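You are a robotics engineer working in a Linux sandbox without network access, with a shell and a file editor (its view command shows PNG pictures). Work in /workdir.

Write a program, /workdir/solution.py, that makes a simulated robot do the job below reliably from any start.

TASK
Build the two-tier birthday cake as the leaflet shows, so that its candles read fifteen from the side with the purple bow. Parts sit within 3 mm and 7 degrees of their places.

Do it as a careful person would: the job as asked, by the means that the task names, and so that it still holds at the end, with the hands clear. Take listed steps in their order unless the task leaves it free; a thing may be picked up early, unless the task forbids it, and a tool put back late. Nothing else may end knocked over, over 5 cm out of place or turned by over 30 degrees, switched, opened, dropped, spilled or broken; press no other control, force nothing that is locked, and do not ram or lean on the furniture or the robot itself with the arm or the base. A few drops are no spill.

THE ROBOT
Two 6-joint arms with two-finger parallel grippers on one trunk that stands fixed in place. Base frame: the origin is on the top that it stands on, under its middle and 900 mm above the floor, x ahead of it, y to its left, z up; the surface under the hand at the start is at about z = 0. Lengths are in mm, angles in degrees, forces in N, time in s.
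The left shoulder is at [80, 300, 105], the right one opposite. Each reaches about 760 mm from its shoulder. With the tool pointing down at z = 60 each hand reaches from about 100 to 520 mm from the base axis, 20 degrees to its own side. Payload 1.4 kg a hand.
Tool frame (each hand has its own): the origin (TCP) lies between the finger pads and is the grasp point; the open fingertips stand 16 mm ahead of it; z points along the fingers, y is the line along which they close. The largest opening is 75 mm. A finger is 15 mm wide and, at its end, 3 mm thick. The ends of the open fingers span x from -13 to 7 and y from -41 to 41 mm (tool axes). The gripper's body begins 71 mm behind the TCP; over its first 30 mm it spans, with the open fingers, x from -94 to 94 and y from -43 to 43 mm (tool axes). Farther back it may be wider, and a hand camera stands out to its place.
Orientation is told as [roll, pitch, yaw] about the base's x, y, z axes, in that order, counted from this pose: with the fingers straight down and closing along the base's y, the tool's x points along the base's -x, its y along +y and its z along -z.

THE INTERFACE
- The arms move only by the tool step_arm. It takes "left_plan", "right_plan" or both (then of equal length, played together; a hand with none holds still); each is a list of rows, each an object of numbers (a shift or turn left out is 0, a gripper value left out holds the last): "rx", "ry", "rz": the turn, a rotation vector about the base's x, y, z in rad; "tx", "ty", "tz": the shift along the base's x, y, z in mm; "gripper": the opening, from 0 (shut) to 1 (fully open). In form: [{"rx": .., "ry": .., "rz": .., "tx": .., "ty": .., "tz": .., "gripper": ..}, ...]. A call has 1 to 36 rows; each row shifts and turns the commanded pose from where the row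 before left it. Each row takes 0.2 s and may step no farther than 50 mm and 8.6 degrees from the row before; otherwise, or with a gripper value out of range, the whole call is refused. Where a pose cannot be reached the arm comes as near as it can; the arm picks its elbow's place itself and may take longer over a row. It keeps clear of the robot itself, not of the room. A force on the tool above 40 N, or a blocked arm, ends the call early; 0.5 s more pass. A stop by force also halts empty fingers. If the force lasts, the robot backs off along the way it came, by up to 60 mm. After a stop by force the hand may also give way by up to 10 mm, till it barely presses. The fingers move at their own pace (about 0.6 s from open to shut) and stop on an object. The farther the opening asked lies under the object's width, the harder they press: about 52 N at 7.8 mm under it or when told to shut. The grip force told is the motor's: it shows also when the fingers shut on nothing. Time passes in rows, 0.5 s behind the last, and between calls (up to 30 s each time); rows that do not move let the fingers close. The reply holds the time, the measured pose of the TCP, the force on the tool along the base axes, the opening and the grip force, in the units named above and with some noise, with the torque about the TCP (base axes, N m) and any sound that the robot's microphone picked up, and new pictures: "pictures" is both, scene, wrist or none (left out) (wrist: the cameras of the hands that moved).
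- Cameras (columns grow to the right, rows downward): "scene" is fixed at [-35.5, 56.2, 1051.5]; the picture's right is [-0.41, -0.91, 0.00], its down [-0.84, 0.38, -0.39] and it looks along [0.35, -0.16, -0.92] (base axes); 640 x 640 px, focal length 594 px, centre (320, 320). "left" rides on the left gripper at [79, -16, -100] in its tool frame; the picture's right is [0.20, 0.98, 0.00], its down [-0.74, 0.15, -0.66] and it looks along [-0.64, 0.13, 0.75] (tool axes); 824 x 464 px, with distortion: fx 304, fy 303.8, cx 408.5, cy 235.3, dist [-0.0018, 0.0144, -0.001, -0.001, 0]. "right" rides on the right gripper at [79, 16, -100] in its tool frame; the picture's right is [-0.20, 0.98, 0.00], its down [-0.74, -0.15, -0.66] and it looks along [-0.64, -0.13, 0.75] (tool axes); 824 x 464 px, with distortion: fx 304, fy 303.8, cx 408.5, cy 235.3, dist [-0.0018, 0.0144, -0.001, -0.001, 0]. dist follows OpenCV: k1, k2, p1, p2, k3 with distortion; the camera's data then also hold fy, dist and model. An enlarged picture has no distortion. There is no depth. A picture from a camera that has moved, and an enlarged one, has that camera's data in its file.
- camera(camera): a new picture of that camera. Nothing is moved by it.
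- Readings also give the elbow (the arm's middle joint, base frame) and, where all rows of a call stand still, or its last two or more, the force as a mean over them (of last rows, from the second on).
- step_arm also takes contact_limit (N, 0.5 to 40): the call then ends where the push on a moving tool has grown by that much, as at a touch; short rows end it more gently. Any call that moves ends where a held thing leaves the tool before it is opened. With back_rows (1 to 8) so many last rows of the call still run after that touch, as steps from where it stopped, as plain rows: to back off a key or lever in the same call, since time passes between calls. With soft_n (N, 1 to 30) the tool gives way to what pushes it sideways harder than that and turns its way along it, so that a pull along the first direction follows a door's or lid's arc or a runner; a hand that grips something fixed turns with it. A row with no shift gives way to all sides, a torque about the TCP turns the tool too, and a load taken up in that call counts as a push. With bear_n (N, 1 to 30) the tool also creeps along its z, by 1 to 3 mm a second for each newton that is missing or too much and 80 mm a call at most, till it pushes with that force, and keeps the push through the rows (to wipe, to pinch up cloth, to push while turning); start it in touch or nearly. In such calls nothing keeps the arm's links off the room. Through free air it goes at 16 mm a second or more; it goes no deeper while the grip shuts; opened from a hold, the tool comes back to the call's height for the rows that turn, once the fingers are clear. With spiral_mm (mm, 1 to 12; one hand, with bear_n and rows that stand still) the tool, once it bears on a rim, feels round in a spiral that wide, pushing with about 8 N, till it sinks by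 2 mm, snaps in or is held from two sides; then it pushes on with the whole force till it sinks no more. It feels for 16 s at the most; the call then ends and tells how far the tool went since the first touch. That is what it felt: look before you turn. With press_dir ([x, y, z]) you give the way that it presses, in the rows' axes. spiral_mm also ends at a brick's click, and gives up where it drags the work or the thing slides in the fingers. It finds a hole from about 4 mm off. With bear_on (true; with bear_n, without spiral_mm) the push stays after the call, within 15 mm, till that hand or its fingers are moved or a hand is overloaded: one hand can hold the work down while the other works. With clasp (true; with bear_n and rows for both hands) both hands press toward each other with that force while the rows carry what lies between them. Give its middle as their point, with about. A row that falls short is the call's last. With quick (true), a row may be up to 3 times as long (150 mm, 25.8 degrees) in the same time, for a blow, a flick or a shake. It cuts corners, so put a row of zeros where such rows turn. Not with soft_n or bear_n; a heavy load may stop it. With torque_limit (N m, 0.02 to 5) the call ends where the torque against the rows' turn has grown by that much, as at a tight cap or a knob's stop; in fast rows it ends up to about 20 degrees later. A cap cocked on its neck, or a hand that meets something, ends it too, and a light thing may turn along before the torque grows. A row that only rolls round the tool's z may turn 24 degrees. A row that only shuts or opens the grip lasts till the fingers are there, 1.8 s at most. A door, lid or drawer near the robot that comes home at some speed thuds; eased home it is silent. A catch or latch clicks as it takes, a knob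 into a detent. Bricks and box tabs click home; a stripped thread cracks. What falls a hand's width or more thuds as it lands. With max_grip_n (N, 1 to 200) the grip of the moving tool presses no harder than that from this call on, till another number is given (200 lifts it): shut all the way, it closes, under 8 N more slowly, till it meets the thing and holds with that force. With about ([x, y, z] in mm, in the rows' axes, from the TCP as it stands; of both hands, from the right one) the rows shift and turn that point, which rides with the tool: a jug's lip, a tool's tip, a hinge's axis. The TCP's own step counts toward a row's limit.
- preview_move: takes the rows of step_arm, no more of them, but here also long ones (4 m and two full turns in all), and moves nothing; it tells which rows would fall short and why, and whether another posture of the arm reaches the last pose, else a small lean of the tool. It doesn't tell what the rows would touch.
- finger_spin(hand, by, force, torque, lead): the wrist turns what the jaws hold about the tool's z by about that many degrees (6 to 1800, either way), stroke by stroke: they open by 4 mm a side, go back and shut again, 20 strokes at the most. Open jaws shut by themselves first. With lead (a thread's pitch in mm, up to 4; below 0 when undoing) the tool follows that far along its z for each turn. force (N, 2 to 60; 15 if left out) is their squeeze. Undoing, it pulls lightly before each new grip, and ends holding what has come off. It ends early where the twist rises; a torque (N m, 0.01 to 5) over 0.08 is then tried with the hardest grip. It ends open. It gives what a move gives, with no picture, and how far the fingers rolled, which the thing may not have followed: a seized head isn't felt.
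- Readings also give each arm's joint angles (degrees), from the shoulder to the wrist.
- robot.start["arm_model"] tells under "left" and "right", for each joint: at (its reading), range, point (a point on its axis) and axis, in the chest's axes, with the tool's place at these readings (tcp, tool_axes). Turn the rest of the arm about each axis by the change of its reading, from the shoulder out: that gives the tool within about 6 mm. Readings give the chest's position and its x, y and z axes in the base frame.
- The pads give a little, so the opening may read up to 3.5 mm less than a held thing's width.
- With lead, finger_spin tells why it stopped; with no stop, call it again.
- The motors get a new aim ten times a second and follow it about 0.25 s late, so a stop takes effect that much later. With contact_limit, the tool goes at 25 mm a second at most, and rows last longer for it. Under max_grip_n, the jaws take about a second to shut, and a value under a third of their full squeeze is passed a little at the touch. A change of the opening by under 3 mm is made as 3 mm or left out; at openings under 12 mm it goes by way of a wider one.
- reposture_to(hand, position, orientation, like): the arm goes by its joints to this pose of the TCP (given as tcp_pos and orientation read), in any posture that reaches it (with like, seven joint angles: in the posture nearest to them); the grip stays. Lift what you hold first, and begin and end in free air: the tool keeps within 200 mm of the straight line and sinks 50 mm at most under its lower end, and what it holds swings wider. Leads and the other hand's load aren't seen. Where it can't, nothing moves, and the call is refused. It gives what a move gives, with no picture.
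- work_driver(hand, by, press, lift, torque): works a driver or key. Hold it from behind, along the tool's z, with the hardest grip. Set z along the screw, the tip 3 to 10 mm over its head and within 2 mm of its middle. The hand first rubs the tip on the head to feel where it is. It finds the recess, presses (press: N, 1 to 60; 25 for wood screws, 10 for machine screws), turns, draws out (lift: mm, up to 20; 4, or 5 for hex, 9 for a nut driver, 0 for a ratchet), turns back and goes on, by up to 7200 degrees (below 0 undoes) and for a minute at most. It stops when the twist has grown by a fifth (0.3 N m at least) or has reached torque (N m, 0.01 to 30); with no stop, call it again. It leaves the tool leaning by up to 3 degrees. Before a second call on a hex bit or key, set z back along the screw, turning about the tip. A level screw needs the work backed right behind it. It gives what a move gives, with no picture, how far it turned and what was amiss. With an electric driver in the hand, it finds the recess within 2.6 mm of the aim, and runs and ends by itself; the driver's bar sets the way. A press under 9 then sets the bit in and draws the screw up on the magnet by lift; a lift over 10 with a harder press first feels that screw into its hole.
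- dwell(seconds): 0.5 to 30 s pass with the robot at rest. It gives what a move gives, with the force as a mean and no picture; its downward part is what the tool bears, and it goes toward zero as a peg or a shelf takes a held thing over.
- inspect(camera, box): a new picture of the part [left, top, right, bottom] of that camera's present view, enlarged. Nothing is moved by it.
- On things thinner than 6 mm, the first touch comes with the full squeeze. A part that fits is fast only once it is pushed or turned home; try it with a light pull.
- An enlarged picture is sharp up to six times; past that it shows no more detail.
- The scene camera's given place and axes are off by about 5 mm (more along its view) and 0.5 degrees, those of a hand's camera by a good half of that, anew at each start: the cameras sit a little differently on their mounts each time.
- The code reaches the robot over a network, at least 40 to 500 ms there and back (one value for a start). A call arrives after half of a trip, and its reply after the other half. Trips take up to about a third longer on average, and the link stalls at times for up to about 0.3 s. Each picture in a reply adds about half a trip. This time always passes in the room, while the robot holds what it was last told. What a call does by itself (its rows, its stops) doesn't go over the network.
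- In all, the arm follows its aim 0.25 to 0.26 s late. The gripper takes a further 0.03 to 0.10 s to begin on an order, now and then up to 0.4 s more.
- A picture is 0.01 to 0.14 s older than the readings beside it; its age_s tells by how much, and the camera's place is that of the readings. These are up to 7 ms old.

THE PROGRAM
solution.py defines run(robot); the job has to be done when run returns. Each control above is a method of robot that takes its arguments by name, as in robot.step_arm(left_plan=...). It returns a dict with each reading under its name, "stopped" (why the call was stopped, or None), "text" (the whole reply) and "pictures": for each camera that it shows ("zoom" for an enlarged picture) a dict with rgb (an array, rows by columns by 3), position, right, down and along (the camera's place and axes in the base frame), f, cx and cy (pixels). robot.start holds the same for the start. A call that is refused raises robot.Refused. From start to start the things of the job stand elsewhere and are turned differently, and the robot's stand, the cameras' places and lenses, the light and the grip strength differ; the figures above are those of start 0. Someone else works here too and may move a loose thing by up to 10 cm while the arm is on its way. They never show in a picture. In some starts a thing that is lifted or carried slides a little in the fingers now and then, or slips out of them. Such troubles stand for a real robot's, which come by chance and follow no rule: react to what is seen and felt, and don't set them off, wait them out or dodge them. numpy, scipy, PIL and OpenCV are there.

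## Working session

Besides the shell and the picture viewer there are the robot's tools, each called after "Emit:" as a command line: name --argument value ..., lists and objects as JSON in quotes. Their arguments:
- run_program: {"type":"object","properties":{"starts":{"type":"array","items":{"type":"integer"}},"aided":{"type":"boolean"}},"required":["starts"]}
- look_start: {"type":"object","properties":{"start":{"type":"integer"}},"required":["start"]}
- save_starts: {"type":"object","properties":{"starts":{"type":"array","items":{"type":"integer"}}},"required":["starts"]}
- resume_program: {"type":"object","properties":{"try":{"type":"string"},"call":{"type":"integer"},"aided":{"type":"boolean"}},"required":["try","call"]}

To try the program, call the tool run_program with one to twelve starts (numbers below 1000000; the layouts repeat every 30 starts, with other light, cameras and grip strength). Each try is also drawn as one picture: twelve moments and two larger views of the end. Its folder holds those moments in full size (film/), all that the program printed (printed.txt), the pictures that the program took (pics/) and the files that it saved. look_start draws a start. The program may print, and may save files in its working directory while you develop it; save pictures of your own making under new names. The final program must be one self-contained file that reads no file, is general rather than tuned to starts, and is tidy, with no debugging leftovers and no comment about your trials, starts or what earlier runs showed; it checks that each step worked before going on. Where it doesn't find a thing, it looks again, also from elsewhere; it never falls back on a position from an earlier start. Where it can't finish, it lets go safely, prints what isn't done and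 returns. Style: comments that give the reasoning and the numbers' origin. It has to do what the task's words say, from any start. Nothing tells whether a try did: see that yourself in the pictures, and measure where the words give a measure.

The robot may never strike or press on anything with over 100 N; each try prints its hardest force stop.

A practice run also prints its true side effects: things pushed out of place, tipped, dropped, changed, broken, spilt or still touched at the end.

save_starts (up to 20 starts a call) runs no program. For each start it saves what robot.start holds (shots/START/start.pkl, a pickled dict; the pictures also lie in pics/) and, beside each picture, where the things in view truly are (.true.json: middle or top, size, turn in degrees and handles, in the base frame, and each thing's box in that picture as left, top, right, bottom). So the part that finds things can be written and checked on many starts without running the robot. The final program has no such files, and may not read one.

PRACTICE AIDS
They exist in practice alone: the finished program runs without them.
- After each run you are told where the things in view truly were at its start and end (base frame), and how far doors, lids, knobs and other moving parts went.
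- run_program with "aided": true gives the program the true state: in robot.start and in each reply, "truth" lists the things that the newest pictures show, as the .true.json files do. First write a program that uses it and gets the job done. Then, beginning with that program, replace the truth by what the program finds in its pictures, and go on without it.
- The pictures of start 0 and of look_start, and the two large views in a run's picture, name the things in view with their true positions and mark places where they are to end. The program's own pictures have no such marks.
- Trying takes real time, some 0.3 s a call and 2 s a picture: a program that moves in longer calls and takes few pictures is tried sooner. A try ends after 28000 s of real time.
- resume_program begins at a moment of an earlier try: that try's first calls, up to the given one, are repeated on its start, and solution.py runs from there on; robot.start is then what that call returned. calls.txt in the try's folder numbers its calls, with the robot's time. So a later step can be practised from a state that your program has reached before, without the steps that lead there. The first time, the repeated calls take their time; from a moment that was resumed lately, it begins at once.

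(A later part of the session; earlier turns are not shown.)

```bash
cd /workdir; cat src/f_move.py src/g_look.py
```

```text
# ---------------------------------------------------------------- moving

class Setback(Exception):
    """A step did not work. What follows is to look again and plan anew."""


class Astray(Setback):
    """A thing is not where or how it was thought to be."""

    def __init__(self, thing, message):
        super().__init__(message)
        self.thing = thing


# Measured by comparing aims with readings: a joint yields by SAG for each N m that its motor does
# not expect, and stays put till its aim is ahead by FRICTION and 18 % of what its load would yield.
SAG = np.array([0.7, 0.7, 0.7, 1.8, 5.7, 5.7]) * DEG
FRICTION = np.array([0.35, 0.25, 0.28, 0.65, 0.6, 0.66]) * DEG
JOINT_SETS = [list(s) for n in (1, 2, 3, 6) for s in itertools.combinations(range(6), n)]


def tool_reading(reply, hand):
    R = Rotation.from_euler("xyz", reply[hand + "_orientation"], degrees=True).as_matrix()
    return pose(reply[hand + "_tcp_pos"], R @ TOOL_DOWN)


def steps_of(poses):
    """The shifts and turns, in the base's axes, that lead from each pose to the next."""
    turns = Rotation.from_matrix(poses[1:, :3, :3] @ poses[:-1, :3, :3].transpose(0, 2, 1)).as_rotvec()
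    return np.hstack([np.diff(poses[:, :3, 3], axis=0), turns])


def rows_of(steps):
    return [dict(zip(("tx", "ty", "tz", "rx", "ry", "rz"), map(float, step))) for step in steps]


def rows_needed(steps):
    """In rows of 47 mm and 8.2 degrees: a little under the interface's limits."""
    return np.maximum(np.linalg.norm(steps[:, :3], axis=1) / 47, np.linalg.norm(steps[:, 3:], axis=1) / (8.2 * DEG))


class Arm:
    """One arm: it turns wanted joint readings into rows, and makes up for the joints' friction."""

    def __init__(self, rig, hand):
        self.rig, self.hand, self.aim = rig, hand, tool_reading(rig.robot.start, hand)
        self.lead, self.travel, self.bias, self.squeeze = np.zeros(6), np.zeros(6), np.zeros(6), 0.0

    @property
    def load(self):
        return sum(MASS[t.shape] for t in self.rig.world.things if t.hand == self.hand)

    @property
    def state(self):
        return self.rig.world.arms[self.hand]

    @property
    def tool(self):
        return self.rig.world.tool(self.hand)

    def send(self, steps, width=None, **options):
        for first in range(0, len(steps), 36):
            rows = rows_of(steps[first:first + 36])
            if width is not None:
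                rows[0]["gripper"] = float(np.clip(width / 75, 0, 1))
            reply = self.rig.robot.step_arm(**{self.hand + "_plan": rows}, **options)
            self.rig.read(reply)
            if reply["stopped"] or "out of reach" in reply["text"]:
                self.take_bearings(reply)
                raise Setback(f"the {self.hand} arm stopped: {reply['stopped'] or 'out of reach'}")

    def take_bearings(self, reply):
        """After a stop the aim is the measured pose. After a shortfall it has to be made so."""
        self.aim, self.lead, self.bias = tool_reading(reply, self.hand), np.zeros(6), np.zeros(6)
        if not reply["stopped"]:
            self.rig.world.shunned[self.hand].append(self.state.q)
            with contextlib.suppress(self.rig.robot.Refused):
                self.rig.read(self.rig.robot.reposture_to(
                    hand=self.hand, position=reply[self.hand + "_tcp_pos"], orientation=reply[self.hand + "_orientation"],
                    like=reply[self.hand + "_joint angles"]))

    def follow(self, path, width=None, rest=1):
        """Goes through readings, a row for each, with each joint's aim ahead by its friction."""
        aims, before = [], self.state.q
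        for q in path:
            self.lead = np.clip(self.lead + (q - before) / (0.1 * DEG), -1, 1)
            self.travel = np.clip(self.travel + (q - before) / (0.5 * DEG), -1, 1)
            weight = weight_torques(q, self.load)
            friction = FRICTION + 0.18 * SAG * np.abs(weight) + self.bias
            aim = q + friction * self.lead - SAG * (weight - 0.96 * weight_torques(q, 0))
            aims.append(np.clip(aim, JOINT_MIN + DEG, JOINT_MAX - DEG))
            before = q
        poses = np.concatenate([self.aim[None], forward(self.hand, np.array(aims))])
        steps = steps_of(poses)
        parts = np.maximum(np.ceil(rows_needed(steps)), 1).astype(int)
        self.aim = poses[-1]
        self.send(np.vstack([np.repeat(steps / parts[:, None], parts, axis=0), np.zeros((rest, 6))]), width)

    def path_along(self, legs, pace=1.0):
        """A route's readings row by row, easing into and out of each leg so that no corner is cut."""
        path = []
        for leg in legs:
            count = max(1.5 * rows_needed(steps_of(forward(self.hand, leg))).max() * (len(leg) - 1),
                        np.abs(leg[-1] - leg[0]).max() / (8 * DEG))
            u = np.linspace(0, 1, int(count / pace) + 3)[1:]
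            at = (u - 0.5 * np.sin(2 * np.pi * u) / (2 * np.pi)) * (len(leg) - 1)
            path.append(np.array([np.interp(at, range(len(leg)), joint) for joint in leg.T]).T)
        return np.vstack(path)

    def may_follow(self, path):
        """Asks the robot, which has its own idea of how near an arm may come to the rest of it."""
        path = path[np.linspace(0, len(path) - 1, min(len(path), 36)).astype(int)]
        rows = rows_of(steps_of(np.concatenate([self.aim[None], forward(self.hand, path)])))
        try:
            short = re.search(r"fall short: row (\d+)", self.rig.robot.preview_move(**{self.hand + "_plan": rows})["text"])
        except self.rig.robot.Refused:
            return True
        if short:
            self.rig.world.shunned[self.hand].append(path[int(short[1]) - 1])
        return not short

    def readings_for(self, tool):
        """The readings at a nearby pose of the tool, with the play that the way there takes up."""
        world, q = self.rig.world, self.state.q
        for _ in range(2):
            q = world.readings_for(self.hand, tool, self.load,
                                   np.clip(self.travel + (q - self.state.q) / (0.5 * DEG), -1, 1), 1)
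        return q

    def slide(self, goal, width=None, step=9.0, rest=1):
        """Takes the tool straight to a pose, `step` mm a row."""
        start = self.tool
        twist = to_twist(inv(start) @ goal)
        count = int(max(np.linalg.norm(twist[:3]), 200 * np.linalg.norm(twist[3:])) / step) + 1
        self.follow(self.readings_for(start @ from_twist(np.linspace(0, 1, count + 1)[1:, None] * twist)), width, rest=rest)

    def shift_joints(self, change):
        """Moves some joints a little. The others are eased off their friction, so that they stay."""
        wanted, moved = self.state.q + change, change != 0
        self.lead = np.where(moved, np.sign(change), 0.3 * self.lead)
        self.follow([wanted])
        return (wanted - self.state.q) * np.sign(change)

    def effects(self, point):
        """6 x 6: how each joint shifts a point of the tool and turns the tool, in the base's axes."""
        return joint_twists(self.hand, self.rig.world.true_joints(self.hand, self.state), pose(apply(self.tool, point[None])[0]))

    def settle(self, goal, point, weights, within, tries):
        """Corrects the tool's pose till the weighted miss of a point on it is `within` of its goal.

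        A joint that is moved lands some 0.2 degrees off, so the fewest that will do are moved.
        """
        for left in range(tries, -1, -1):
            miss = weights @ steps_of(np.array([self.tool @ pose(point), goal @ pose(point)]))[0]
            if np.linalg.norm(miss) < within or not left:
                return np.linalg.norm(miss)
            J, changes = weights @ self.effects(point), np.zeros((len(JOINT_SETS), 6))
            for change, joints in zip(changes, JOINT_SETS):
                change[joints] = np.linalg.solve(J[:, joints].T @ J[:, joints] + 100 * np.eye(len(joints)), J[:, joints].T @ miss)
            expected = ((changes @ J.T - miss) ** 2).sum(1) + (0.12 * DEG) ** 2 * (changes != 0) @ (J ** 2).sum(0)
            short = self.shift_joints(changes[expected.argmin()])
            self.bias = np.clip(self.bias + 0.5 * short, -0.4 * DEG, 0.5 * DEG)

    def poke(self, goal, tip, lever, within):
        """Takes a held part's tip 6 mm past its goal at a hole's mouth, from 4 mm above.

        Only the shoulder makes that stroke, so that the other joints' friction keeps the aim
        true; its arc is allowed for. lever: how far from the tip a turn's error tells.
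        """
        arc = self.effects(tip)[:3, 1]
        weights = np.diag([1, 1, 0.3, lever, lever, lever])
        weights[:2, 2] = -arc[:2] / arc[2]
        self.settle(shifted(goal, 4 * arc / arc[2]), tip, weights, within, 8)
        above = apply(self.tool, tip[None])[0, 2] - apply(goal, tip[None])[0, 2]
        self.shift_joints(np.eye(6)[1] * -(above + 6) / arc[2])

    def open_to(self, width):
        self.send(np.zeros((2, 6)), width)

    def shut(self, gently):
        """Grips. The small cake needs 4.5 N on its dowel, which is then 10 mm thick, and is dented from 7 N on.

        The limit on the force is passed at the touch, so the fingers come from close by, slowly, and
        are sent no farther than the cake bears. They then hold with two thirds of the last limit.
        """
        if not gently:
            return self.send(np.zeros((6, 6)), 0, max_grip_n=25)
        self.open_to(15.5)
        for width, limit in ((8.7, 7), (None, 9.5)):
            self.send(np.zeros((2, 6)), width, max_grip_n=limit)
            self.rig.read(self.rig.robot.dwell(seconds=2.5))

    def holds(self):
        return self.state.width > 0.8 and self.squeeze > 1.5


class Rig:
    """Both arms with their cameras, and the filter that they feed."""

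    def __init__(self, robot):
        self.robot, self.arms = robot, {}
        self.world = World({hand: ArmState(inverse(hand, tool_reading(robot.start, hand)), np.zeros(6),
                                           robot.start[hand + "_gripper_width"]) for hand in HANDS})
        self.arms = {hand: Arm(self, hand) for hand in HANDS}
        self.views = [View(hand, robot.start["pictures"][hand], self.world.arms) for hand in HANDS]

    def read(self, reply):
        for hand, arm in self.arms.items():
            arm.squeeze = reply[hand + "_finger_force"]
            self.world.arm_moved(hand, ArmState(inverse(hand, tool_reading(reply, hand)), arm.travel,
                                                reply[hand + "_gripper_width"], arm.load))

    def picture(self, hand):
        # A row that stands still lets the arm come to rest, and gives readings along with the picture.
        reply = self.robot.step_arm(**{hand + "_plan": [{"tx": 0}]}, pictures="wrist")
        self.read(reply)
        self.views = self.views[-35:] + [View(hand, reply["pictures"][hand], self.world.arms)]
        return self.views[-1]

    def space(self, hand, extra=()):
        other = OTHER[hand]
        return Space(self.world, hand, others=[self.world.arm_solids(other, self.world.arms[other]), *extra])

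    def go(self, hand, q, width=None, extra=(), ask=True):
        """Takes an arm to readings q by a clear route. With `ask`, the other arm makes way if need be."""
        arm = self.arms[hand]
        level = any(t.hand == hand and t.shape is SMALL_CAKE for t in self.world.things)
        wide, alone = max(arm.state.width, width or 0), Space(self.world, hand, others=list(extra))
        for attempt in range(4):
            if ask and (attempt or self.space(hand, extra).gap(q[None], wide)[0] < alone.gap(q[None], wide, MARGIN)[0] - 2):
                self.make_way(OTHER[hand], extra)
            space = self.space(hand, extra)
            legs = (level_route(space, wide, arm.tool, self.world.chain_at(hand, q, space.load)[0]) if level
                    else route(space, wide, arm.state.q, q))
            if legs is not None and arm.may_follow(path := arm.path_along(legs, 0.5 if level else 1)):
                arm.bias = np.zeros(6)
                return arm.follow(path, width)
            if legs is None and (attempt or not ask):
                break
        raise Setback(f"no clear route for the {hand} arm")

    def make_way(self, hand, extra=()):
        if not any(t.hand == hand for t in self.world.things) and np.abs(self.world.arms[hand].q - PARK[hand]).max() > 5 * DEG:
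            self.go(hand, PARK[hand], extra=extra, ask=False)
# ---------------------------------------------------------------- looking

# Postures (degrees) that show the table from many sides and with all joints well turned, so that
# the arms' errors can be told apart. They and the ways between them keep the hand above the
# height of the cakes, and away from the far side, where tall things stand.
SURVEY = {
    "right": [(26, -2, 106, 78, -65, 22), (43, 8, 80, 74, -19, 98), (14, -31, 110, 75, -52, 100), (-5, -48, 120, 78, -48, 61),
              (34, -37, 99, 76, 26, -49), (-9, -42, 79, 72, 39, -110), (-48, -5, 77, 72, -3, -109), (-10, -16, 83, 79, 54, -56)],
    "left": [(-33, -46, 122, 79, 73, -42), (-34, -39, 82, 80, 56, -96), (-10, -13, 92, 81, 31, -88), (-16, -14, 67, 60, 5, -106),
             (21, 14, 48, 77, 5, -111), (-38, 14, 65, 79, -14, 6), (-40, -6, 61, 78, -32, 71), (-21, -20, 53, 68, 20, 110),
             (-10, 8, 74, 80, -46, 94), (13, 1, 91, 75, -42, 100), (3, -26, 91, 79, -59, 55)]}
PARTS = [*CANDLES.values(), *2 * list(ROSES.values()), *4 * [PILLAR], CROWN]
UNSEEN = Solids.of(box((150, 760), (-700, 700), (0, 112)))      # where parts may stand that are not yet found
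FITS, FITS_WELL = 0.45, 0.6      # shares of an outline found: true poses reach the first, wrong ones seldom the second
ASTRAY = 135         # how far from its last place a part is sought first: it may have been moved by 100 mm


class Lookout:
    """Takes the pictures that keep the world's model true."""

    def __init__(self, rig):
        self.rig, self.world = rig, rig.world
        self.cake, self.ghosts = None, []

    def look(self, hand, *things):
        """Takes a picture and learns from it. Gives the share of each thing's outline found; nan if out of sight."""
        view = self.rig.picture(hand)
        for landmark in [self.cake, *self.world.named(*BOARDS.values())]:
            if landmark not in things:
                self.world.measure(view, landmark, need=0.65)
        fits = [self.world.measure(view, thing, need=FITS) for thing in things]
        return [np.nan if lines is None else lines.share for lines in fits]

    def view_from(self, hand, points, seen_from=(), extra=(), without=(), **options):
        """Moves a hand's camera to where it sees the points; tells whether it got there."""
        if any(t.hand == hand for t in self.world.things):
            return False
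        other = self.world.arm_solids(OTHER[hand], self.world.arms[OTHER[hand]])
        blockers = Solids.join(self.world.solids(without) + [other] + [s for s in extra if s is not UNSEEN])
        for q in viewpoint(self.rig.space(hand, extra), points, seen_from, blockers=blockers, **options)[:3]:
            with contextlib.suppress(Setback):
                self.rig.go(hand, q, 10, extra, ask=False)
                return True
        return False

    def survey(self):
        """Finds the big things and the arms' errors, then the bow and the parts."""
        def visit(hand, q, width=2):
            arm = self.rig.arms[hand]
            # A posture that is not quite reached gives as good a view.
            with contextlib.suppress(Setback):
                arm.follow(arm.path_along([np.linspace(arm.state.q, q, 60)]), width)

        for hand in HANDS:
            # The fingers stay open on the way up: a part may be standing between them.
            visit(hand, HOME, None)
            self.rig.picture(hand)
            visit(hand, PARK[hand])
        for attempt in range(2):
            for hand, postures in SURVEY.items():
                visit(hand, HOME)
                # A second round raises the shoulder, which gives other views and only more clearance.
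                for q in np.array(postures) * DEG - np.array([0, 8, 0, 0, 0, 0]) * DEG * attempt:
                    visit(hand, q)
                    self.rig.picture(hand)
                visit(hand, HOME)
                visit(hand, PARK[hand])
            self.cake = find_landmarks(self.world, self.rig.views)
            if self.cake:
                break
        else:
            raise Setback("the large cake is not to be seen")
        find_bottle(self.world, self.rig.views)
        find_small_cake(self.world, self.rig.views, (100, -620, 0), (520, 200, 24))
        self.find_bow()
        self.cover((110, -620), (400, -100), 3)
        self.cover((150, -50), (690, 500), 3)
        self.find_missing(*TABLE)

    def cover(self, low, high, most, distance=(260, 400)):
        """Takes pictures of those places in a box that fewer than four views show, `most` at most."""
        points = np.stack(np.meshgrid(np.arange(low[0], high[0], 25), np.arange(low[1], high[1], 25), 24.0), -1).reshape(-1, 3)
        points[np.linalg.norm(points[:, :2] - self.cake.T[:2, 3], axis=1) < 100, 2] += BIG_TOP - 10
        points = points[Solids.join(self.world.solids() + [ROOM]).gap(points, 0) > 8]
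        near = np.linalg.norm(points[:, None] - points, axis=-1) < 130
        eyes, seen, lack = [], [], np.full(len(points), 4.0)

        def count(view):
            camera = self.world.camera(view)
            eyes.append(camera[:3, 3])
            seen.append(view.shows(view.pixels(apply(inv(camera), points))) & ~self.world.blockers(view).hide(eyes[-1], points))
            np.maximum(lack - seen[-1], 0, out=lack)

        for view in self.rig.views:
            count(view)
        for _ in range(most):
            if (near @ lack ** 2).max(initial=0) < 30:
                return
            which = near[(near @ lack ** 2).argmax()] & (lack > 0)
            before = [eye for eye, shown in zip(eyes, seen) if shown[which].mean() > 0.5]
            for hand in HANDS[::1 if points[which, 1].mean() > -60 else -1]:
                self.rig.make_way(OTHER[hand], [UNSEEN])
                if self.view_from(hand, points[which], before, [UNSEEN], distance=distance, rise=(35, 80)):
                    self.look(hand)
                    count(self.rig.views[-1])
                    which &= ~seen[-1]
                    break
            # What stays hidden must not use up all the pictures.
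            lack[which] = np.maximum(lack[which] - 1, 0)

    def find_bow(self):
        """Turns the large cake's frame so that its x axis points at the bow."""
        for attempt in range(7):
            shares, seen = bow_shares(self.world, self.rig.views, self.cake)
            open_ = (shares > 0.05) | (seen < 0.6)
            if shares.max() > 0.4 or open_.sum() == 1:
                side = shares.argmax() if shares.max() > 0.4 else open_.argmax()
                self.world.reset(self.cake, self.cake.T @ pose(R=rot(2, side * np.pi / 2)), (0.7, 0.7, 0.2, 0.1, 0.1, 0.4))
                return
            # Of the sides that may have it, the one nearest to the robot is the easiest to see.
            sides = [self.cake.T @ pose(R=rot(2, k * np.pi / 2)) for k in np.flatnonzero(open_ | ~open_.any())]
            side = sorted(sides, key=lambda T: T[0, 0])[attempt // 2 % len(sides)]
            hand = "left" if side[1, 0] > -0.5 else "right"
            if self.view_from(hand, apply(side, BOW * (1.03, 1.03, 1)), extra=[UNSEEN], facing=side[:3, 0], rise=(30, 65)):
                self.look(hand)
        raise Setback("the bow is not to be seen")

    def find_missing(self, low, high):
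        """Looks in the present views for all parts that the model lacks, within a box."""
        if not self.world.named(SMALL_CAKE):
            find_small_cake(self.world, self.rig.views, (*low[:2], 0), (*high[:2], 24 if high[2] < 120 else 144))
        wanted = [shape for shape in dict.fromkeys(PARTS) for _ in range(PARTS.count(shape) - len(self.world.named(shape)))]
        likely = np.array([t.T[:3, :3] for t in self.world.named(BOARDS["right"], SMALL_CAKE)] or [np.eye(3)])
        return find_parts(self.world, self.rig.views, wanted, low, high, likely, self.ghosts) if wanted else []

    def seek(self, thing):
        """Forgets where a part was, and looks for it round there from several sides."""
        middle = (self.world.where(thing) @ thing.shape.middle)[:3, 3]
        self.world.remove(thing)
        self.rig.views = []
        low, high = np.maximum(middle - ASTRAY, TABLE[0]), np.minimum(middle + ASTRAY, TABLE[1])
        low[2], high[2] = TABLE[0][2], 260 if np.linalg.norm(middle[:2] - self.cake.T[:2, 3]) < 150 else TABLE[1][2]
        self.cover(low, high, 6, (190, 320))
        found = self.find_missing(low, high)
        for part in found:
            part.enough = FITS
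        if not any(part.shape is thing.shape for part in found):
            self.ghosts.append(middle)
            self.seek_everywhere()

    def seek_everywhere(self):
        self.rig.views = []
        self.cover(*TABLE, 22)
        self.find_missing(TABLE[0], (*TABLE[1][:2], 112))

    def gauge(self, thing, hands, spread_, *bases):
        """Measures how a held part sits in the fingers, with these hands' cameras."""
        world, views = self.world, []
        if not self.rig.arms[thing.hand].holds():
            raise Setback(f"the {thing.shape.name} has slipped out")
        for hand in hands:
            self.look(hand, *bases)
            views.append(self.rig.views[-1])
        if thing.shape is SMALL_CAKE:
            # The whole cake narrows by as much as its 12 mm dowel does between the fingers.
            thing.looks = SMALL_CAKE.squeezed(thing.T[1, :3], min(world.arms[thing.hand].width / 12 + 0.02, 1))
        world.loosen(thing, spread_)
        fits = [(view, world.fit(view, thing)) for view in views]
        shares = [lines.share for _, lines in fits if lines is not None]
        if shares and np.mean(shares) >= FITS_WELL:
            for view in views:
                world.measure(view, thing, need=FITS)
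            return True
        # It may have slid, or swung about the line along which the fingers close.
        held, tries = thing.T, []
        for swing in (0, 20, -20, 45, -45, 70, -70):
            world.reset(thing, pose(R=rot(1, swing * DEG)) @ held, (3.5, 9))
            fits = line_up(world, views, thing)[1]
            if fits:
                tries.append((np.mean([lines.share for _, lines in fits]) - 0.1 * (swing != 0), thing.T, fits))
        share, T, fits = max(tries, key=lambda t: t[0], default=(0, held, []))
        world.reset(thing, T if share >= FITS else held, (2, 5))
        for view, lines in fits * int(share >= FITS):
            world.measure(view, thing, lines.T, FITS)
        return share >= FITS
```

```bash
cd /workdir; cat src/h_job.py exp/tail.py exp/x7.py
```

```text
# ---------------------------------------------------------------- the job

# How far a part's tip may miss and still be led in: the hole's half width less the tip's.
CATCH = {PILLAR: 4.5, SMALL_CAKE: 2.2, CROWN: 2.2, **dict.fromkeys(ROSES.values(), 3), **dict.fromkeys(CANDLES.values(), 2)}
TRIES = 9            # for each place


class Place:
    """Where a part belongs: at a pose in the frame of one of the cakes, in a step of the leaflet."""

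    def __init__(self, step, shape, base, *position):
        self.step, self.shape, self.base, self.local = step, shape, base, pose(position)
        self.thing = None


class Job:
    def __init__(self, robot):
        self.rig = Rig(robot)
        self.world, self.arms, self.eyes = self.rig.world, self.rig.arms, Lookout(self.rig)
        self.aim = None          # the place that the part in hand is meant for
        self.places = [
            *(Place(2, PILLAR, BIG_CAKE, x, y, BIG_TOP - 32) for x, y in PILLAR_HOLES),
            *(Place(3, ROSES[name], BIG_CAKE, x, y, BIG_TOP - 24) for name, holes in ROSE_HOLES.items() for x, y in holes),
            Place(4, SMALL_CAKE, BIG_CAKE, 0, 0, BIG_TOP + 62 - SMALL_PEG),
            Place(5, CROWN, SMALL_CAKE, 0, 0, SMALL_TOP),
            *(Place(6, CANDLES[name], SMALL_CAKE, x, y, SMALL_TOP - CANDLE_PEG) for name, (x, y) in SLOTS.items())]

    def base(self, place):
        return self.world.named(place.base)[0]

    def seat(self, place):
        return self.base(place).T @ place.local

    def sits(self, place, thing):
        """Whether a part is measured to be in a place: the task's limits, and half a mm for the measuring."""
        off = inv(self.seat(place) @ thing.shape.middle) @ self.world.where(thing) @ thing.shape.middle
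        turn = angle_between(off[:3, 2], UP) if thing.shape.round else np.linalg.norm(to_twist(off)[3:])
        return np.linalg.norm(off[:2, 3]) < 3.5 and abs(off[2, 3]) < 3 and turn < 7 * DEG

    def loose(self, shape):
        return [t for t in self.world.named(shape) if t not in [place.thing for place in self.places]]

    # -- gripping

    def take(self, plan):
        """Grips a part where it lies, or from the other hand."""
        thing, hand, giver, arm = plan.thing, plan.hand, plan.thing.hand, self.arms[plan.hand]

        def tool(back):
            return self.world.where(thing) @ plan.grip @ pose((0, 0, -back))

        self.rig.go(hand, self.world.readings_for(hand, tool(BACK)), plan.width + SPARE, ask=giver is None)
        outside = arm.tool
        try:
            for back in (BACK / 2, 0):
                self.confirm(plan, first=back > 0)
                arm.slide(tool(back), plan.width + SPARE)
                arm.settle(tool(back), np.zeros(3), np.diag([1, 1, 0.7, 25, 25, 25]), 2.5 if back else 1.5, 3)
            arm.shut(gently=thing.shape is SMALL_CAKE)
            if not (arm.holds() and plan.width - 7 < arm.state.width < plan.width + 6):
                self.world.shunned[hand].append(arm.state.q)
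                raise Astray(thing, f"the fingers missed the {thing.shape.name}")
        except Setback:
            arm.open_to(plan.width + SPARE)
            arm.slide(outside)
            raise
        self.world.hand_to(thing, hand)
        if giver:
            self.withdraw(giver)
        else:
            arm.slide(shifted(arm.tool, lift_height(thing.shape, self.world.where(thing)) * UP))
        self.gauge(thing)

    def confirm(self, plan, first):
        """Checks from close by that a part is as the plan has it, and that the grip still has room."""
        thing = plan.thing
        if thing.hand:
            self.eyes.gauge(thing, [plan.hand, thing.hand][:1 + first], (0.7, 2) if first else (0.2, 0.5))
            return
        before = thing.T
        if self.eyes.look(plan.hand, thing)[0] < (thing.enough if first else FITS):
            raise Astray(thing, f"the {thing.shape.name} is not as it was")
        space, tools = Space(self.world, plan.hand, [thing], []), np.array([before, thing.T]) @ plan.grip
        was, now = space.gap(space.joints(tools), plan.width + SPARE)
        if now < min(was, 0) - 3:
            raise Setback(f"the {thing.shape.name} calls for another grip")

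    def gauge(self, thing):
        """Makes sure of a part's pose in the hand; where the hand's own camera cannot, the other helps."""
        hand, eyes = thing.hand, []
        if self.eyes.gauge(thing, [hand], (1.5, 4)):
            return
        for _ in range(3):
            eyes.append(self.world.camera(self.rig.views[-1 - bool(eyes)])[:3, 3])
            seen = self.eyes.view_from(OTHER[hand], apply(self.world.where(thing), thing.shape.skin), eyes, without=[thing], rise=(5, 60))
            if self.eyes.gauge(thing, [OTHER[hand]] * seen + [hand], (1.5, 4)):
                return
        self.lay_down(thing)
        raise Astray(thing, f"the {thing.shape.name} could not be made out in the hand")

    def withdraw(self, hand):
        """Eases the arm, so that it does not spring, opens the fingers and backs them out."""
        arm = self.arms[hand]
        arm.shift_joints(np.zeros(6))
        arm.open_to(arm.state.width + LET_GO + 2)
        arm.slide(arm.tool @ pose((0, 0, -BACK)))

    def let_go(self, thing):
        hand = thing.hand
        self.world.hand_to(thing, None)
        self.withdraw(hand)

    def set_down(self, thing, T):
        hand, arm = thing.hand, self.arms[thing.hand]
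        self.rig.go(hand, self.world.readings_for(hand, shifted(T, 26 * UP) @ inv(thing.T), arm.load))
        self.eyes.gauge(thing, [hand], (1, 2))
        for height in (12, -2):
            arm.slide(shifted(T, height * UP) @ inv(thing.T), step=5)
            arm.settle(shifted(T, height * UP) @ inv(thing.T), thing.T[:3, 3], np.diag([1, 1, 0.1, 40, 40, 40]), 2.5, 3 * (height > 0))
        self.let_go(thing)
        self.world.reset(thing, T, (3, 3, 1, 1, 1, 4))
        self.eyes.look(hand, thing)

    def lay_down(self, thing):
        """Frees the hand: the small cake goes back where it stood, any other part onto the bare table."""
        T = thing.stood if thing.shape is SMALL_CAKE else resting_place(self.world, thing)
        if T is None:
            raise Setback(f"no room to lay the {thing.shape.name} down")
        self.set_down(thing, T)

    # -- placing

    def put(self, plan, place):
        """Lowers a held part into its seat, watched by both cameras."""
        thing, hand, arm, depth = plan.thing, plan.hand, self.arms[plan.hand], SINKS[place.shape]
        base, turn = self.base(place), plan.grip @ plan.thing.T

        def tool(height, aside=(0, 0)):
            return shifted(self.seat(place), (*aside, height)) @ turn @ inv(thing.T)

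        def height():
            return self.world.where(thing)[2, 3] - self.seat(place)[2, 3]

        def gauge(spread_):
            if not self.eyes.gauge(thing, [OTHER[hand], hand], spread_, base):
                raise Setback(f"the {thing.shape.name} cannot be made out above its place")

        self.rig.go(hand, self.world.readings_for(hand, tool(depth + 18), arm.load))
        sweep = [self.world.arm_solids(hand, ArmState(self.world.readings_for(hand, T), 0, arm.state.width + LET_GO))
                 for T in (tool(depth + 18), tool(0), tool(0) @ pose((0, 0, -BACK)))]
        self.eyes.view_from(OTHER[hand], apply(shifted(self.seat(place), (depth + 4) * UP), thing.shape.skin),
                            apply(tool(0), CAMERA[hand][None, :3, 3]), sweep, [thing], rise=(15, 50))
        gauge((2.5, 5))
        try:
            # If the measured spot is missed twice, spots round it are tried.
            for aside in np.vstack([np.zeros((2, 2)), circle(0.8 * CATCH[thing.shape], 0, n=5)[[0, 2, 4, 1, 3], :2]]):
                arm.slide(tool(depth + 6, aside))
                gauge((0.5, 1))
                arm.poke(tool(depth, aside), thing.T[:3, 3], 45 if thing.shape is SMALL_CAKE else 20, CATCH[thing.shape] / 3)
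                # Short steps keep the push under 7 N, should the part stand on the hole's rim.
                while depth - 3 > (before := height()) > 1:
                    arm.slide(tool(max(before - (6 if before > depth - 8 else 10), -3)), step=4)
                    if height() > before - 2:
                        break
                if height() < max(depth - 12, 3.5):
                    gauge((2, 3))
                    if height() < max(depth - 12, 3.5):
                        break
                arm.slide(shifted(arm.tool, (depth + 5 - height()) * UP))
                self.world.loosen(thing, (1, 2.5))
            else:
                self.world.shunned[hand].append(arm.state.q)
                raise Setback(f"the {thing.shape.name} does not find its way in")
            if height() > 1.5:
                arm.slide(tool(max(height() - 10, -4)), step=4)
        except Setback:
            arm.slide(shifted(arm.tool, max(depth + 18 - height(), 0) * UP))
            raise
        self.let_go(thing)
        # Let go, the part drops home and rights itself.
        T = self.seat(place) @ pose(R=rot(2, to_twist(inv(self.seat(place)) @ thing.T)[5] * thing.shape.round))
        self.world.reset(thing, T, (1, 1, 3, 2, 2, 2))
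        shares = [self.eyes.look(camera, base, thing)[1] for camera in (OTHER[hand], hand)]
        if not any(share >= FITS for share in shares):
            raise Astray(thing, f"the {thing.shape.name} is not seen in its place")
        if not self.sits(place, thing):
            raise Setback(f"the {thing.shape.name} does not sit right")

    def carry(self, thing, place):
        """Gets a held part into its place, from hand to hand if need be."""
        for _ in range(5):
            plan = plan_held(self.world, thing, self.seat(place))
            if plan.cost == np.inf:
                break
            if plan.at is None:
                return self.put(plan, place)
            self.rig.go(thing.hand, self.world.readings_for(thing.hand, plan.at @ inv(thing.T)))
            self.take(plan)
        self.lay_down(thing)
        raise Astray(thing, f"the {thing.shape.name} could not be got to its place with that grip")

    def hardest_first(self, places):
        """A place that its neighbours would make hard to reach is filled before them."""
        def cost(place):
            others = [p.shape.solids.at(self.seat(p)) for p in places if p is not place]
            return min(place_costs(self.world, hand, place.shape, Grips.of(place.shape), self.seat(place), others).min()
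                       for hand in HANDS)

        return sorted(places, key=cost, reverse=True) if len(places) > 1 else places

    def fetch(self, places):
        """Picks up a part for one of these places."""
        known = [place for place in self.hardest_first(places) if self.loose(place.shape)]
        if not known:
            return self.eyes.seek_everywhere()
        options = []
        for bold, place in itertools.product((False, True), known):
            options.append((plan_pick(self.world, self.loose(place.shape), self.seat(place), bold), place))
            if options[-1][0].cost < 5 * HANDOVER_COST:
                break
        plan, place = min(options, key=lambda option: option[0].cost)
        if plan.cost == np.inf:
            self.world.shunned = {hand: [] for hand in HANDS}
            raise Astray(self.loose(place.shape)[0], f"no grip suits the {place.shape.name}")
        self.aim, plan.thing.stood = place, plan.thing.T
        self.take(plan)
        if plan.at is not None:
            self.set_down(plan.thing, plan.at)

    def fill(self, places):
        """One attempt to fill one of these places, from whatever state the last one left."""
        held = [t for t in self.world.things if t.hand]
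        if not held:
            self.fetch(places)
        for thing in [t for t in self.world.things if t.hand]:
            self.carry(thing, self.aim)

    def recover(self, setback):
        """Makes the model true again after a setback."""
        lost = [setback.thing] if isinstance(setback, Astray) and not setback.thing.hand else []
        for thing in [t for t in self.world.things if t.hand]:
            self.arms[thing.hand].send(np.zeros((3, 6)))
            if not self.arms[thing.hand].holds():
                self.world.hand_to(thing, None)
                lost.append(thing)
        for thing in lost:
            self.eyes.seek(thing)

    def open_places(self):
        """The places still to be filled in the first unfinished step of the leaflet."""
        for step in sorted({place.step for place in self.places}):
            places = [place for place in self.places if place.step == step]
            for place in places:
                if place.thing not in self.world.things:
                    place.thing = next((t for t in self.loose(place.shape) if not t.hand and self.sits(place, t)), None)
                    if place.thing:
                        self.world.shunned = {hand: [] for hand in HANDS}
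            if not all(place.thing for place in places):
                return [place for place in places if not place.thing]
        return []

    def review(self):
        """Looks at the finished cake from several sides. A part that no view finds in its place is sought anew."""
        places, eyes, shares = [place for place in self.places if place.shape is not PILLAR], [], []
        things = [place.thing for place in places]
        points = np.vstack([apply(t.T, t.shape.skin[:8]) for t in things])
        for thing in things:
            self.world.loosen(thing, (1, 2))
        for hand in HANDS:
            for _ in range(2):
                if self.eyes.view_from(hand, points, eyes, without=things, distance=(230, 330), rise=(10, 45)):
                    shares.append(self.eyes.look(hand, *things))
                    eyes.append(self.world.camera(self.rig.views[-1])[:3, 3])
            self.rig.make_way(hand)
        for place, seen in zip(places, np.transpose(shares)):
            if (seen < FITS).sum() > 1 and not (seen >= FITS).any() or not self.sits(place, place.thing):
                raise Astray(place.thing, f"the {place.shape.name} has not stayed in its place")

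    def build(self):
        """Works through the leaflet; tells whether all is done."""
        tries = collections.Counter()
        while True:
            places = self.open_places()
            state = sum(place.thing is not None for place in self.places)
            tries[state] += 1
            if tries[state] > TRIES:
                return False
            try:
                if not places:
                    self.review()
                    return True
                self.fill(places)
            except Setback as setback:
                print(setback)
                with contextlib.suppress(Setback):
                    self.recover(setback)

    def stand_clear(self):
        for thing in [t for t in self.world.things if t.hand] * 3:
            with contextlib.suppress(Setback):
                if thing.hand:
                    self.lay_down(thing)
        for hand in HANDS * 2:
            with contextlib.suppress(Setback):
                self.rig.make_way(hand)


def run(robot):
    job = Job(robot)
    try:
        job.eyes.survey()
    except Setback as setback:
        print(f"Nothing is built: {setback}.")
        return
    done = job.build()
    job.stand_clear()
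    missing = [place.shape.name for place in job.places if place.thing not in job.world.things]
    print("The cake is built." if done else f"Not done: {', '.join(missing) or 'the last check'}.")


# ======================================================== development tail
import os, pickle, time, traceback, builtins, sys
NAMES={'pillar':'white cake pillar','red rose':'red rose pick','yellow rose':'yellow rose pick','crown':'gold crown topper','candle 1':'purple one candle','candle 5':'purple five candle','small cake':'small pink cake','large cake':'large pink cake'}
np.set_printoptions(linewidth=200,suppress=True,precision=2)
class Log:
    def __init__(s,robot): s.r=robot;s.start=robot.start;s.Refused=robot.Refused;s.L=[('start',{},s.slim(robot.start))];s.t=robot.start['time'];s.n0=0;s.truth=[]
    def slim(s,r): return dict(r,pictures={c:{k:v for k,v in p.items() if k!='rgb'} for c,p in r['pictures'].items()})
    def __getattr__(s,n):
        if n.startswith('__'): raise AttributeError(n)
        def f(**k):
            r=getattr(s.r,n)(**k);s.L.append((n,k,s.slim(r)));s.t=r.get('time',s.t)
            if r['pictures']: s.truth=r.get('truth',[]);s.npic=s.__dict__.get('npic',0)+1
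            return r
        return f
LOG=None
def print(*a):
    with open('log.txt','a') as f: builtins.print(f'[{len(LOG.L)-1+LOG.n0} t{LOG.t:.0f} c{time.process_time():.0f}]',*a,file=f)
SHAPES={x.name:x for x in (BIG_CAKE,LEAFLET,*BOARDS.values(),*STATIONS,BOTTLE,BOTTLE_CAP)}
CLASSES={c.__name__:c for c in (Job,Lookout,Place,Rig,Arm,World,Thing,View,ArmState,Plan,Solids,Lines)}
class Pk(pickle.Pickler):
    def persistent_id(s,o):
        if isinstance(o,Shape): return 'S'+o.name
        if isinstance(o,Log): return 'R'
        if isinstance(o,type) and CLASSES.get(o.__name__) is o: return 'C'+o.__name__
class Un(pickle.Unpickler):
    def persistent_load(s,p): return SHAPES[p[1:]] if p[0]=='S' else CLASSES[p[1:]] if p[0]=='C' else LOG
def dump(o,f):
    with open(f,'wb') as h: Pk(h).dump(o)
def checkpoint(job):
    n=len(LOG.L)-1+LOG.n0;v=job.rig.views;job.rig.views=v[-2:];dump(job,f'ck{n}.pkl');job.rig.views=v;print('checkpoint',n)
_measure=World.measure
SEEN=[]
def measure(self,view,thing,guess=None,need=0.5):
    l=_measure(self,view,thing,guess,need)
    if getattr(view,'verbose',False) and thing.shape.name in NAMES:
        T=self.where(thing,view.arms);c=(T@thing.shape.middle)[:3,3];tt=[t for t in getattr(view,'truth',[]) if t['name']==NAMES[thing.shape.name]];e=''
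        if tt:
            t=min(tt,key=lambda t:np.linalg.norm(c-t['centre']));e=f"err {(c-t['centre']).round(1)} tilt {np.arccos(min(1,T[2,2]))/DEG:.0f}/{t['tilt']}"
        if l is not None and (thing.shape is not BIG_CAKE or l.share<.65):
            print('  see',view.hand[0],thing.shape.name,thing.hand or '',f'{l.share:.2f} n{l.count}/{l.whole} s{l.surprise:.1f}',(l.twist*[1,1,1,57,57,57]).round(1),e)
            if thing.shape is not BIG_CAKE and l.share<.75: save_crop(view,l)
    return l
def save_crop(view,l,size=200):
    lo=l.pixels.min(0);hi=l.pixels.max(0);c=(lo+hi)/2;w=(hi-lo).max()*.65+14;s=size/(2*w)
    M=np.array([[s,0,size/2-s*c[0]],[0,s,size/2-s*c[1]]]);im=cv2.warpAffine(view.rgb,M,(size,size),flags=cv2.INTER_CUBIC)
    for p,t in zip(l.pixels,l.trust):
        a=M@np.r_[p,1];cv2.circle(im,(int(a[0]*16),int(a[1]*16)),13,(0,255,0) if t>.6 else (255,0,255),-1,cv2.LINE_AA,4)
    os.makedirs('crops',exist_ok=True);cv2.imwrite(f'crops/{len(LOG.L)-1+LOG.n0:04d}_{len(os.listdir("crops")):03d}_{view.hand[0]}_{l.share*100:.0f}.jpg',im[...,::-1])
World.measure=measure
_look=Lookout.look
def look(self,hand,*things):
    p=self.rig.picture
    def picture(h):
        v=p(h);v.verbose=True;v.truth=LOG.truth;return v
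    self.rig.picture=picture
    try: return _look(self,hand,*things)
    finally: del self.rig.picture
Lookout.look=look
def traced(owner,name,fmt):
    f=getattr(owner,name) if owner else globals()[name]
    def g(*a,**k):
        t=time.process_time();r=f(*a,**k);print(name,fmt(r,*a),f'({time.process_time()-t:.0f}s)');return r
    setattr(owner,name,g) if owner else globals().__setitem__(name,g)
def leanof(T): return f"lean {np.arccos(np.clip(-T[2,2],-1,1))/DEG:.0f}"
def fplan(p,*a): return f"{p.thing.shape.name} {p.hand} cost {p.cost:.1f} w{p.width:.0f} z{p.grip[2,3]:.0f} {leanof(p.grip)} at {None if p.at is None else p.at[:3,3].round()}" if p.hand else 'none'
traced(None,'plan_pick',lambda p,*a:fplan(p)+(f" from {p.thing.T[:3,3].round()} tilt {np.arccos(p.thing.T[2,2])/DEG:.0f}" if p.hand else ''));traced(None,'plan_held',fplan)
traced(Lookout,'find_missing',lambda r,*a:[(t.shape.name,round(t.score,2),(t.T@t.shape.middle)[:3,3].round().astype(int).tolist(),round(np.arccos(np.clip(t.T[2,2],-1,1))/DEG)) for t in r])
traced(Arm,'shut',lambda r,arm,*a:(arm.state.width,arm.squeeze))
traced(Arm,'poke',lambda r,arm,goal,tip,*a:((apply(arm.tool,tip[None])-apply(goal,tip[None]))[0].round(1),LOG.L[-1][2][arm.hand+'_force']))
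traced(Lookout,'gauge',lambda r,*a:r)
_let_go=Job.let_go
def let_go(self,thing):
    print('let go',(inv(self.seat(self.aim))@self.world.where(thing))[:3,3].round(1),LOG.L[-1][2][thing.hand+'_force']);_let_go(self,thing)
Job.let_go=let_go
_sits=Job.sits
def sits(self,place,thing):
    off=inv(self.seat(place)@thing.shape.middle)@self.world.where(thing)@thing.shape.middle;r=_sits(self,place,thing)
    if np.linalg.norm(off[:3,3])<20: print('sits',thing.shape.name,r,off[:3,3].round(1),'tilt %.1f'%(angle_between(off[:3,2],UP)/DEG),'' if thing.shape.round else 'yaw %.1f'%(to_twist(off)[5]/DEG))
    return r
Job.sits=sits
_may=Arm.may_follow
def may(self,path):
    r=_may(self,path)
    if not r: print('refused',self.hand,(self.rig.world.shunned[self.hand][-1]/DEG).round(),LOG.L[-1][2]['text'].split('(')[-1][:80])
    return r
Arm.may_follow=may
_fill=Job.fill
def fill(self,*a):
    checkpoint(self);return _fill(self,*a)
Job.fill=fill
_Sb=Setback.__init__
def sb(self,*a):
    Exception.__init__(self,*a);print('SETBACK',*a)
Setback.__init__=sb
_run=run
def run(robot):
    global LOG
    LOG=Log(robot)
    try:
        if RESUME:
            LOG.n0=RESUME[1];job=Un(open(f'/workdir/runs/{RESUME[0]}/ck{RESUME[1]}.pkl','rb')).load();print('done',job.build());job.stand_clear()
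        else: _run(LOG)
    except Exception: print(traceback.format_exc());builtins.print(traceback.format_exc()[-300:])
    finally:
        pickle.dump(LOG.L,open('log.pkl','wb'))
        t=open('log.txt').read();builtins.print(t.split('\n')[-2][:100],'| setbacks',t.count('SETBACK'))

SURVEY.pop('left')
def wide_grip(lean,roll,inside=7,clear=2.5):
    R=rot(0,roll*DEG)@rot(1,lean*DEG)@TOOL_DOWN;s=np.sign(roll)
    e=border([(-1,0,16),(5,0,16),(7,0,4),(8,0,-28),(-40,0,-28),(-12,0,4)],.3)
    g=64.;p=np.array([0,-25*s,66.])
    for _ in range(6):
        hi=(e+(0,s*g/2,0))@R.T+p;lo=(e-(0,s*g/2,0))@R.T+p
        p[0]+=-inside-hi[:,0].min();p[2]+=62+clear-hi[:,2].min()
        hi=(e+(0,s*g/2,0))@R.T+p;lo=(e-(0,s*g/2,0))@R.T+p
        a=hi[np.abs(hi[:,0])<5.8];ga=s*a[:,1]-np.sqrt(5.9**2-a[:,0]**2)
        b=lo[(lo[:,2]<59)&(np.abs(lo[:,0])<50)];gb=-s*b[:,1]-np.sqrt(55.7**2-b[:,0]**2)
        g-=ga.min()+gb.min();p[1]-=s*(ga.min()-gb.min())/2
    return pose(p,R),g,a[ga.argmin()],b[gb.argmin()]
# kind, then for each grip (under, limit)
Q={0:('dowel',[(8.5,200)]*8),1:('wide',[(2,200),(3,200),(4,200),(4,200),(4,200),(4,200)]),
   2:('wide',[(4,200),(6,200),(8,200),(4,200)]),3:('wide',[(60,5),(60,7),(60,7),(60,7.9),(60,7),(60,7)])}
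def _run(robot):
    s=int(os.getcwd().split('start')[-1]);rng=np.random.default_rng(s);kind,todo=Q[s%4]
    Lookout.find_bow=Lookout.cover=Lookout.find_missing=lambda *a:None
    job=Job(robot);job.eyes.survey();w=job.world;rig=job.rig;sm=w.named(SMALL_CAKE)[0];g=Grips.of(SMALL_CAKE);h='right';arm=job.arms[h]
    if kind=='dowel':
        lean=np.degrees(np.arccos(-g.T[:,0,2,2]))
        p=best_grip(sm,h,g,pick_costs(w,h,sm,g,sm.T)+np.where(np.abs(lean-30)<1,0,50)[:,None]+20*(((sm.T@g.T)[...,0,2])<0.3));wide=26
    else:
        G=[wide_grip(40,r) for r in (12,-12)];print(G[0][1:])
        g=Grips([(pose(R=rot(2,a*DEG))@x[0])[None] for x in G for a in ALL_ROUND],[G[0][1]]*72,[0]*72)
        p=best_grip(sm,h,g,pick_costs(w,h,sm,g,sm.T)+20*(((sm.T@g.T)[...,0,2])<0.2));wide=75
    print(fplan(p))
    def tool(b): return shifted(sm.T@p.grip,b*UP) if kind=='wide' else sm.T@p.grip@pose((0,0,-b))
    def shot(tag):
        v=rig.picture(h);r=LOG.L[-1][2];t=[t for t in r['truth'] if t['name']=='small pink cake']
        vv=rig.views;rig.views=[];dump(w,f'w{len(LOG.L)-1}.pkl');rig.views=vv
        print('shot',tag,r[h+'_gripper_width'],r[h+'_finger_force'],np.round(r[h+'_tcp_pos']),[(x['centre'],x['tilt'],x['yaw']) for x in t])
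    rig.go(h,w.readings_for(h,tool(55 if kind=='wide' else BACK)),wide,[UNSEEN.at(pose((0,0,-30)))])
    W=np.diag([1,1,1,25,25,25])
    for k,(under,most) in enumerate(todo):
        if kind=='wide' or k==0:
            w.loosen(sm,(2,2,.3,.2,.2,2))
            for b in (20,0):
                job.eyes.look(h,sm);arm.slide(tool(b),wide);arm.settle(tool(b),np.zeros(3),W,2.5 if b else 1,4)
        t='';least=99;T0=sm.T.copy();start=arm.tool
        try:
            if kind=='dowel': arm.send(np.zeros((2,6)),16,max_grip_n=200)
            else: shot('free')
            t+=f'w0 {arm.state.width} ask {under if kind=="dowel" else round(p.width-under,1)} max {most}:'
            for i in range(5):
                t0=LOG.t
                try: arm.send(np.zeros((1,6)),None if i else under if kind=='dowel' else p.width-under,**({} if i else dict(max_grip_n=most)))
                finally: t+=f' {arm.state.width}/{arm.squeeze:.1f}'+f'({LOG.t-t0:.1f})'*(i==0);least=min(least,arm.state.width)
            print('SHUT',t)
            if kind=='wide':
                w.hand_to(sm,h);arm.slide(shifted(arm.tool,16*UP),step=5);shot('up');LOG.dwell(seconds=6);shot('dwelt');arm.slide(shifted(start,-1*UP),step=5)
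        except Setback as e: print('SHUT!',t)
        if sm.hand: w.hand_to(sm,None)
        sm.T=T0
        for _ in range(2):
            with contextlib.suppress(Setback): arm.send(np.zeros((3,6)),wide,max_grip_n=200)
        if kind=='wide': arm.slide(tool(20))
        if least<8: break
    arm.slide(tool(55));print('end')
```

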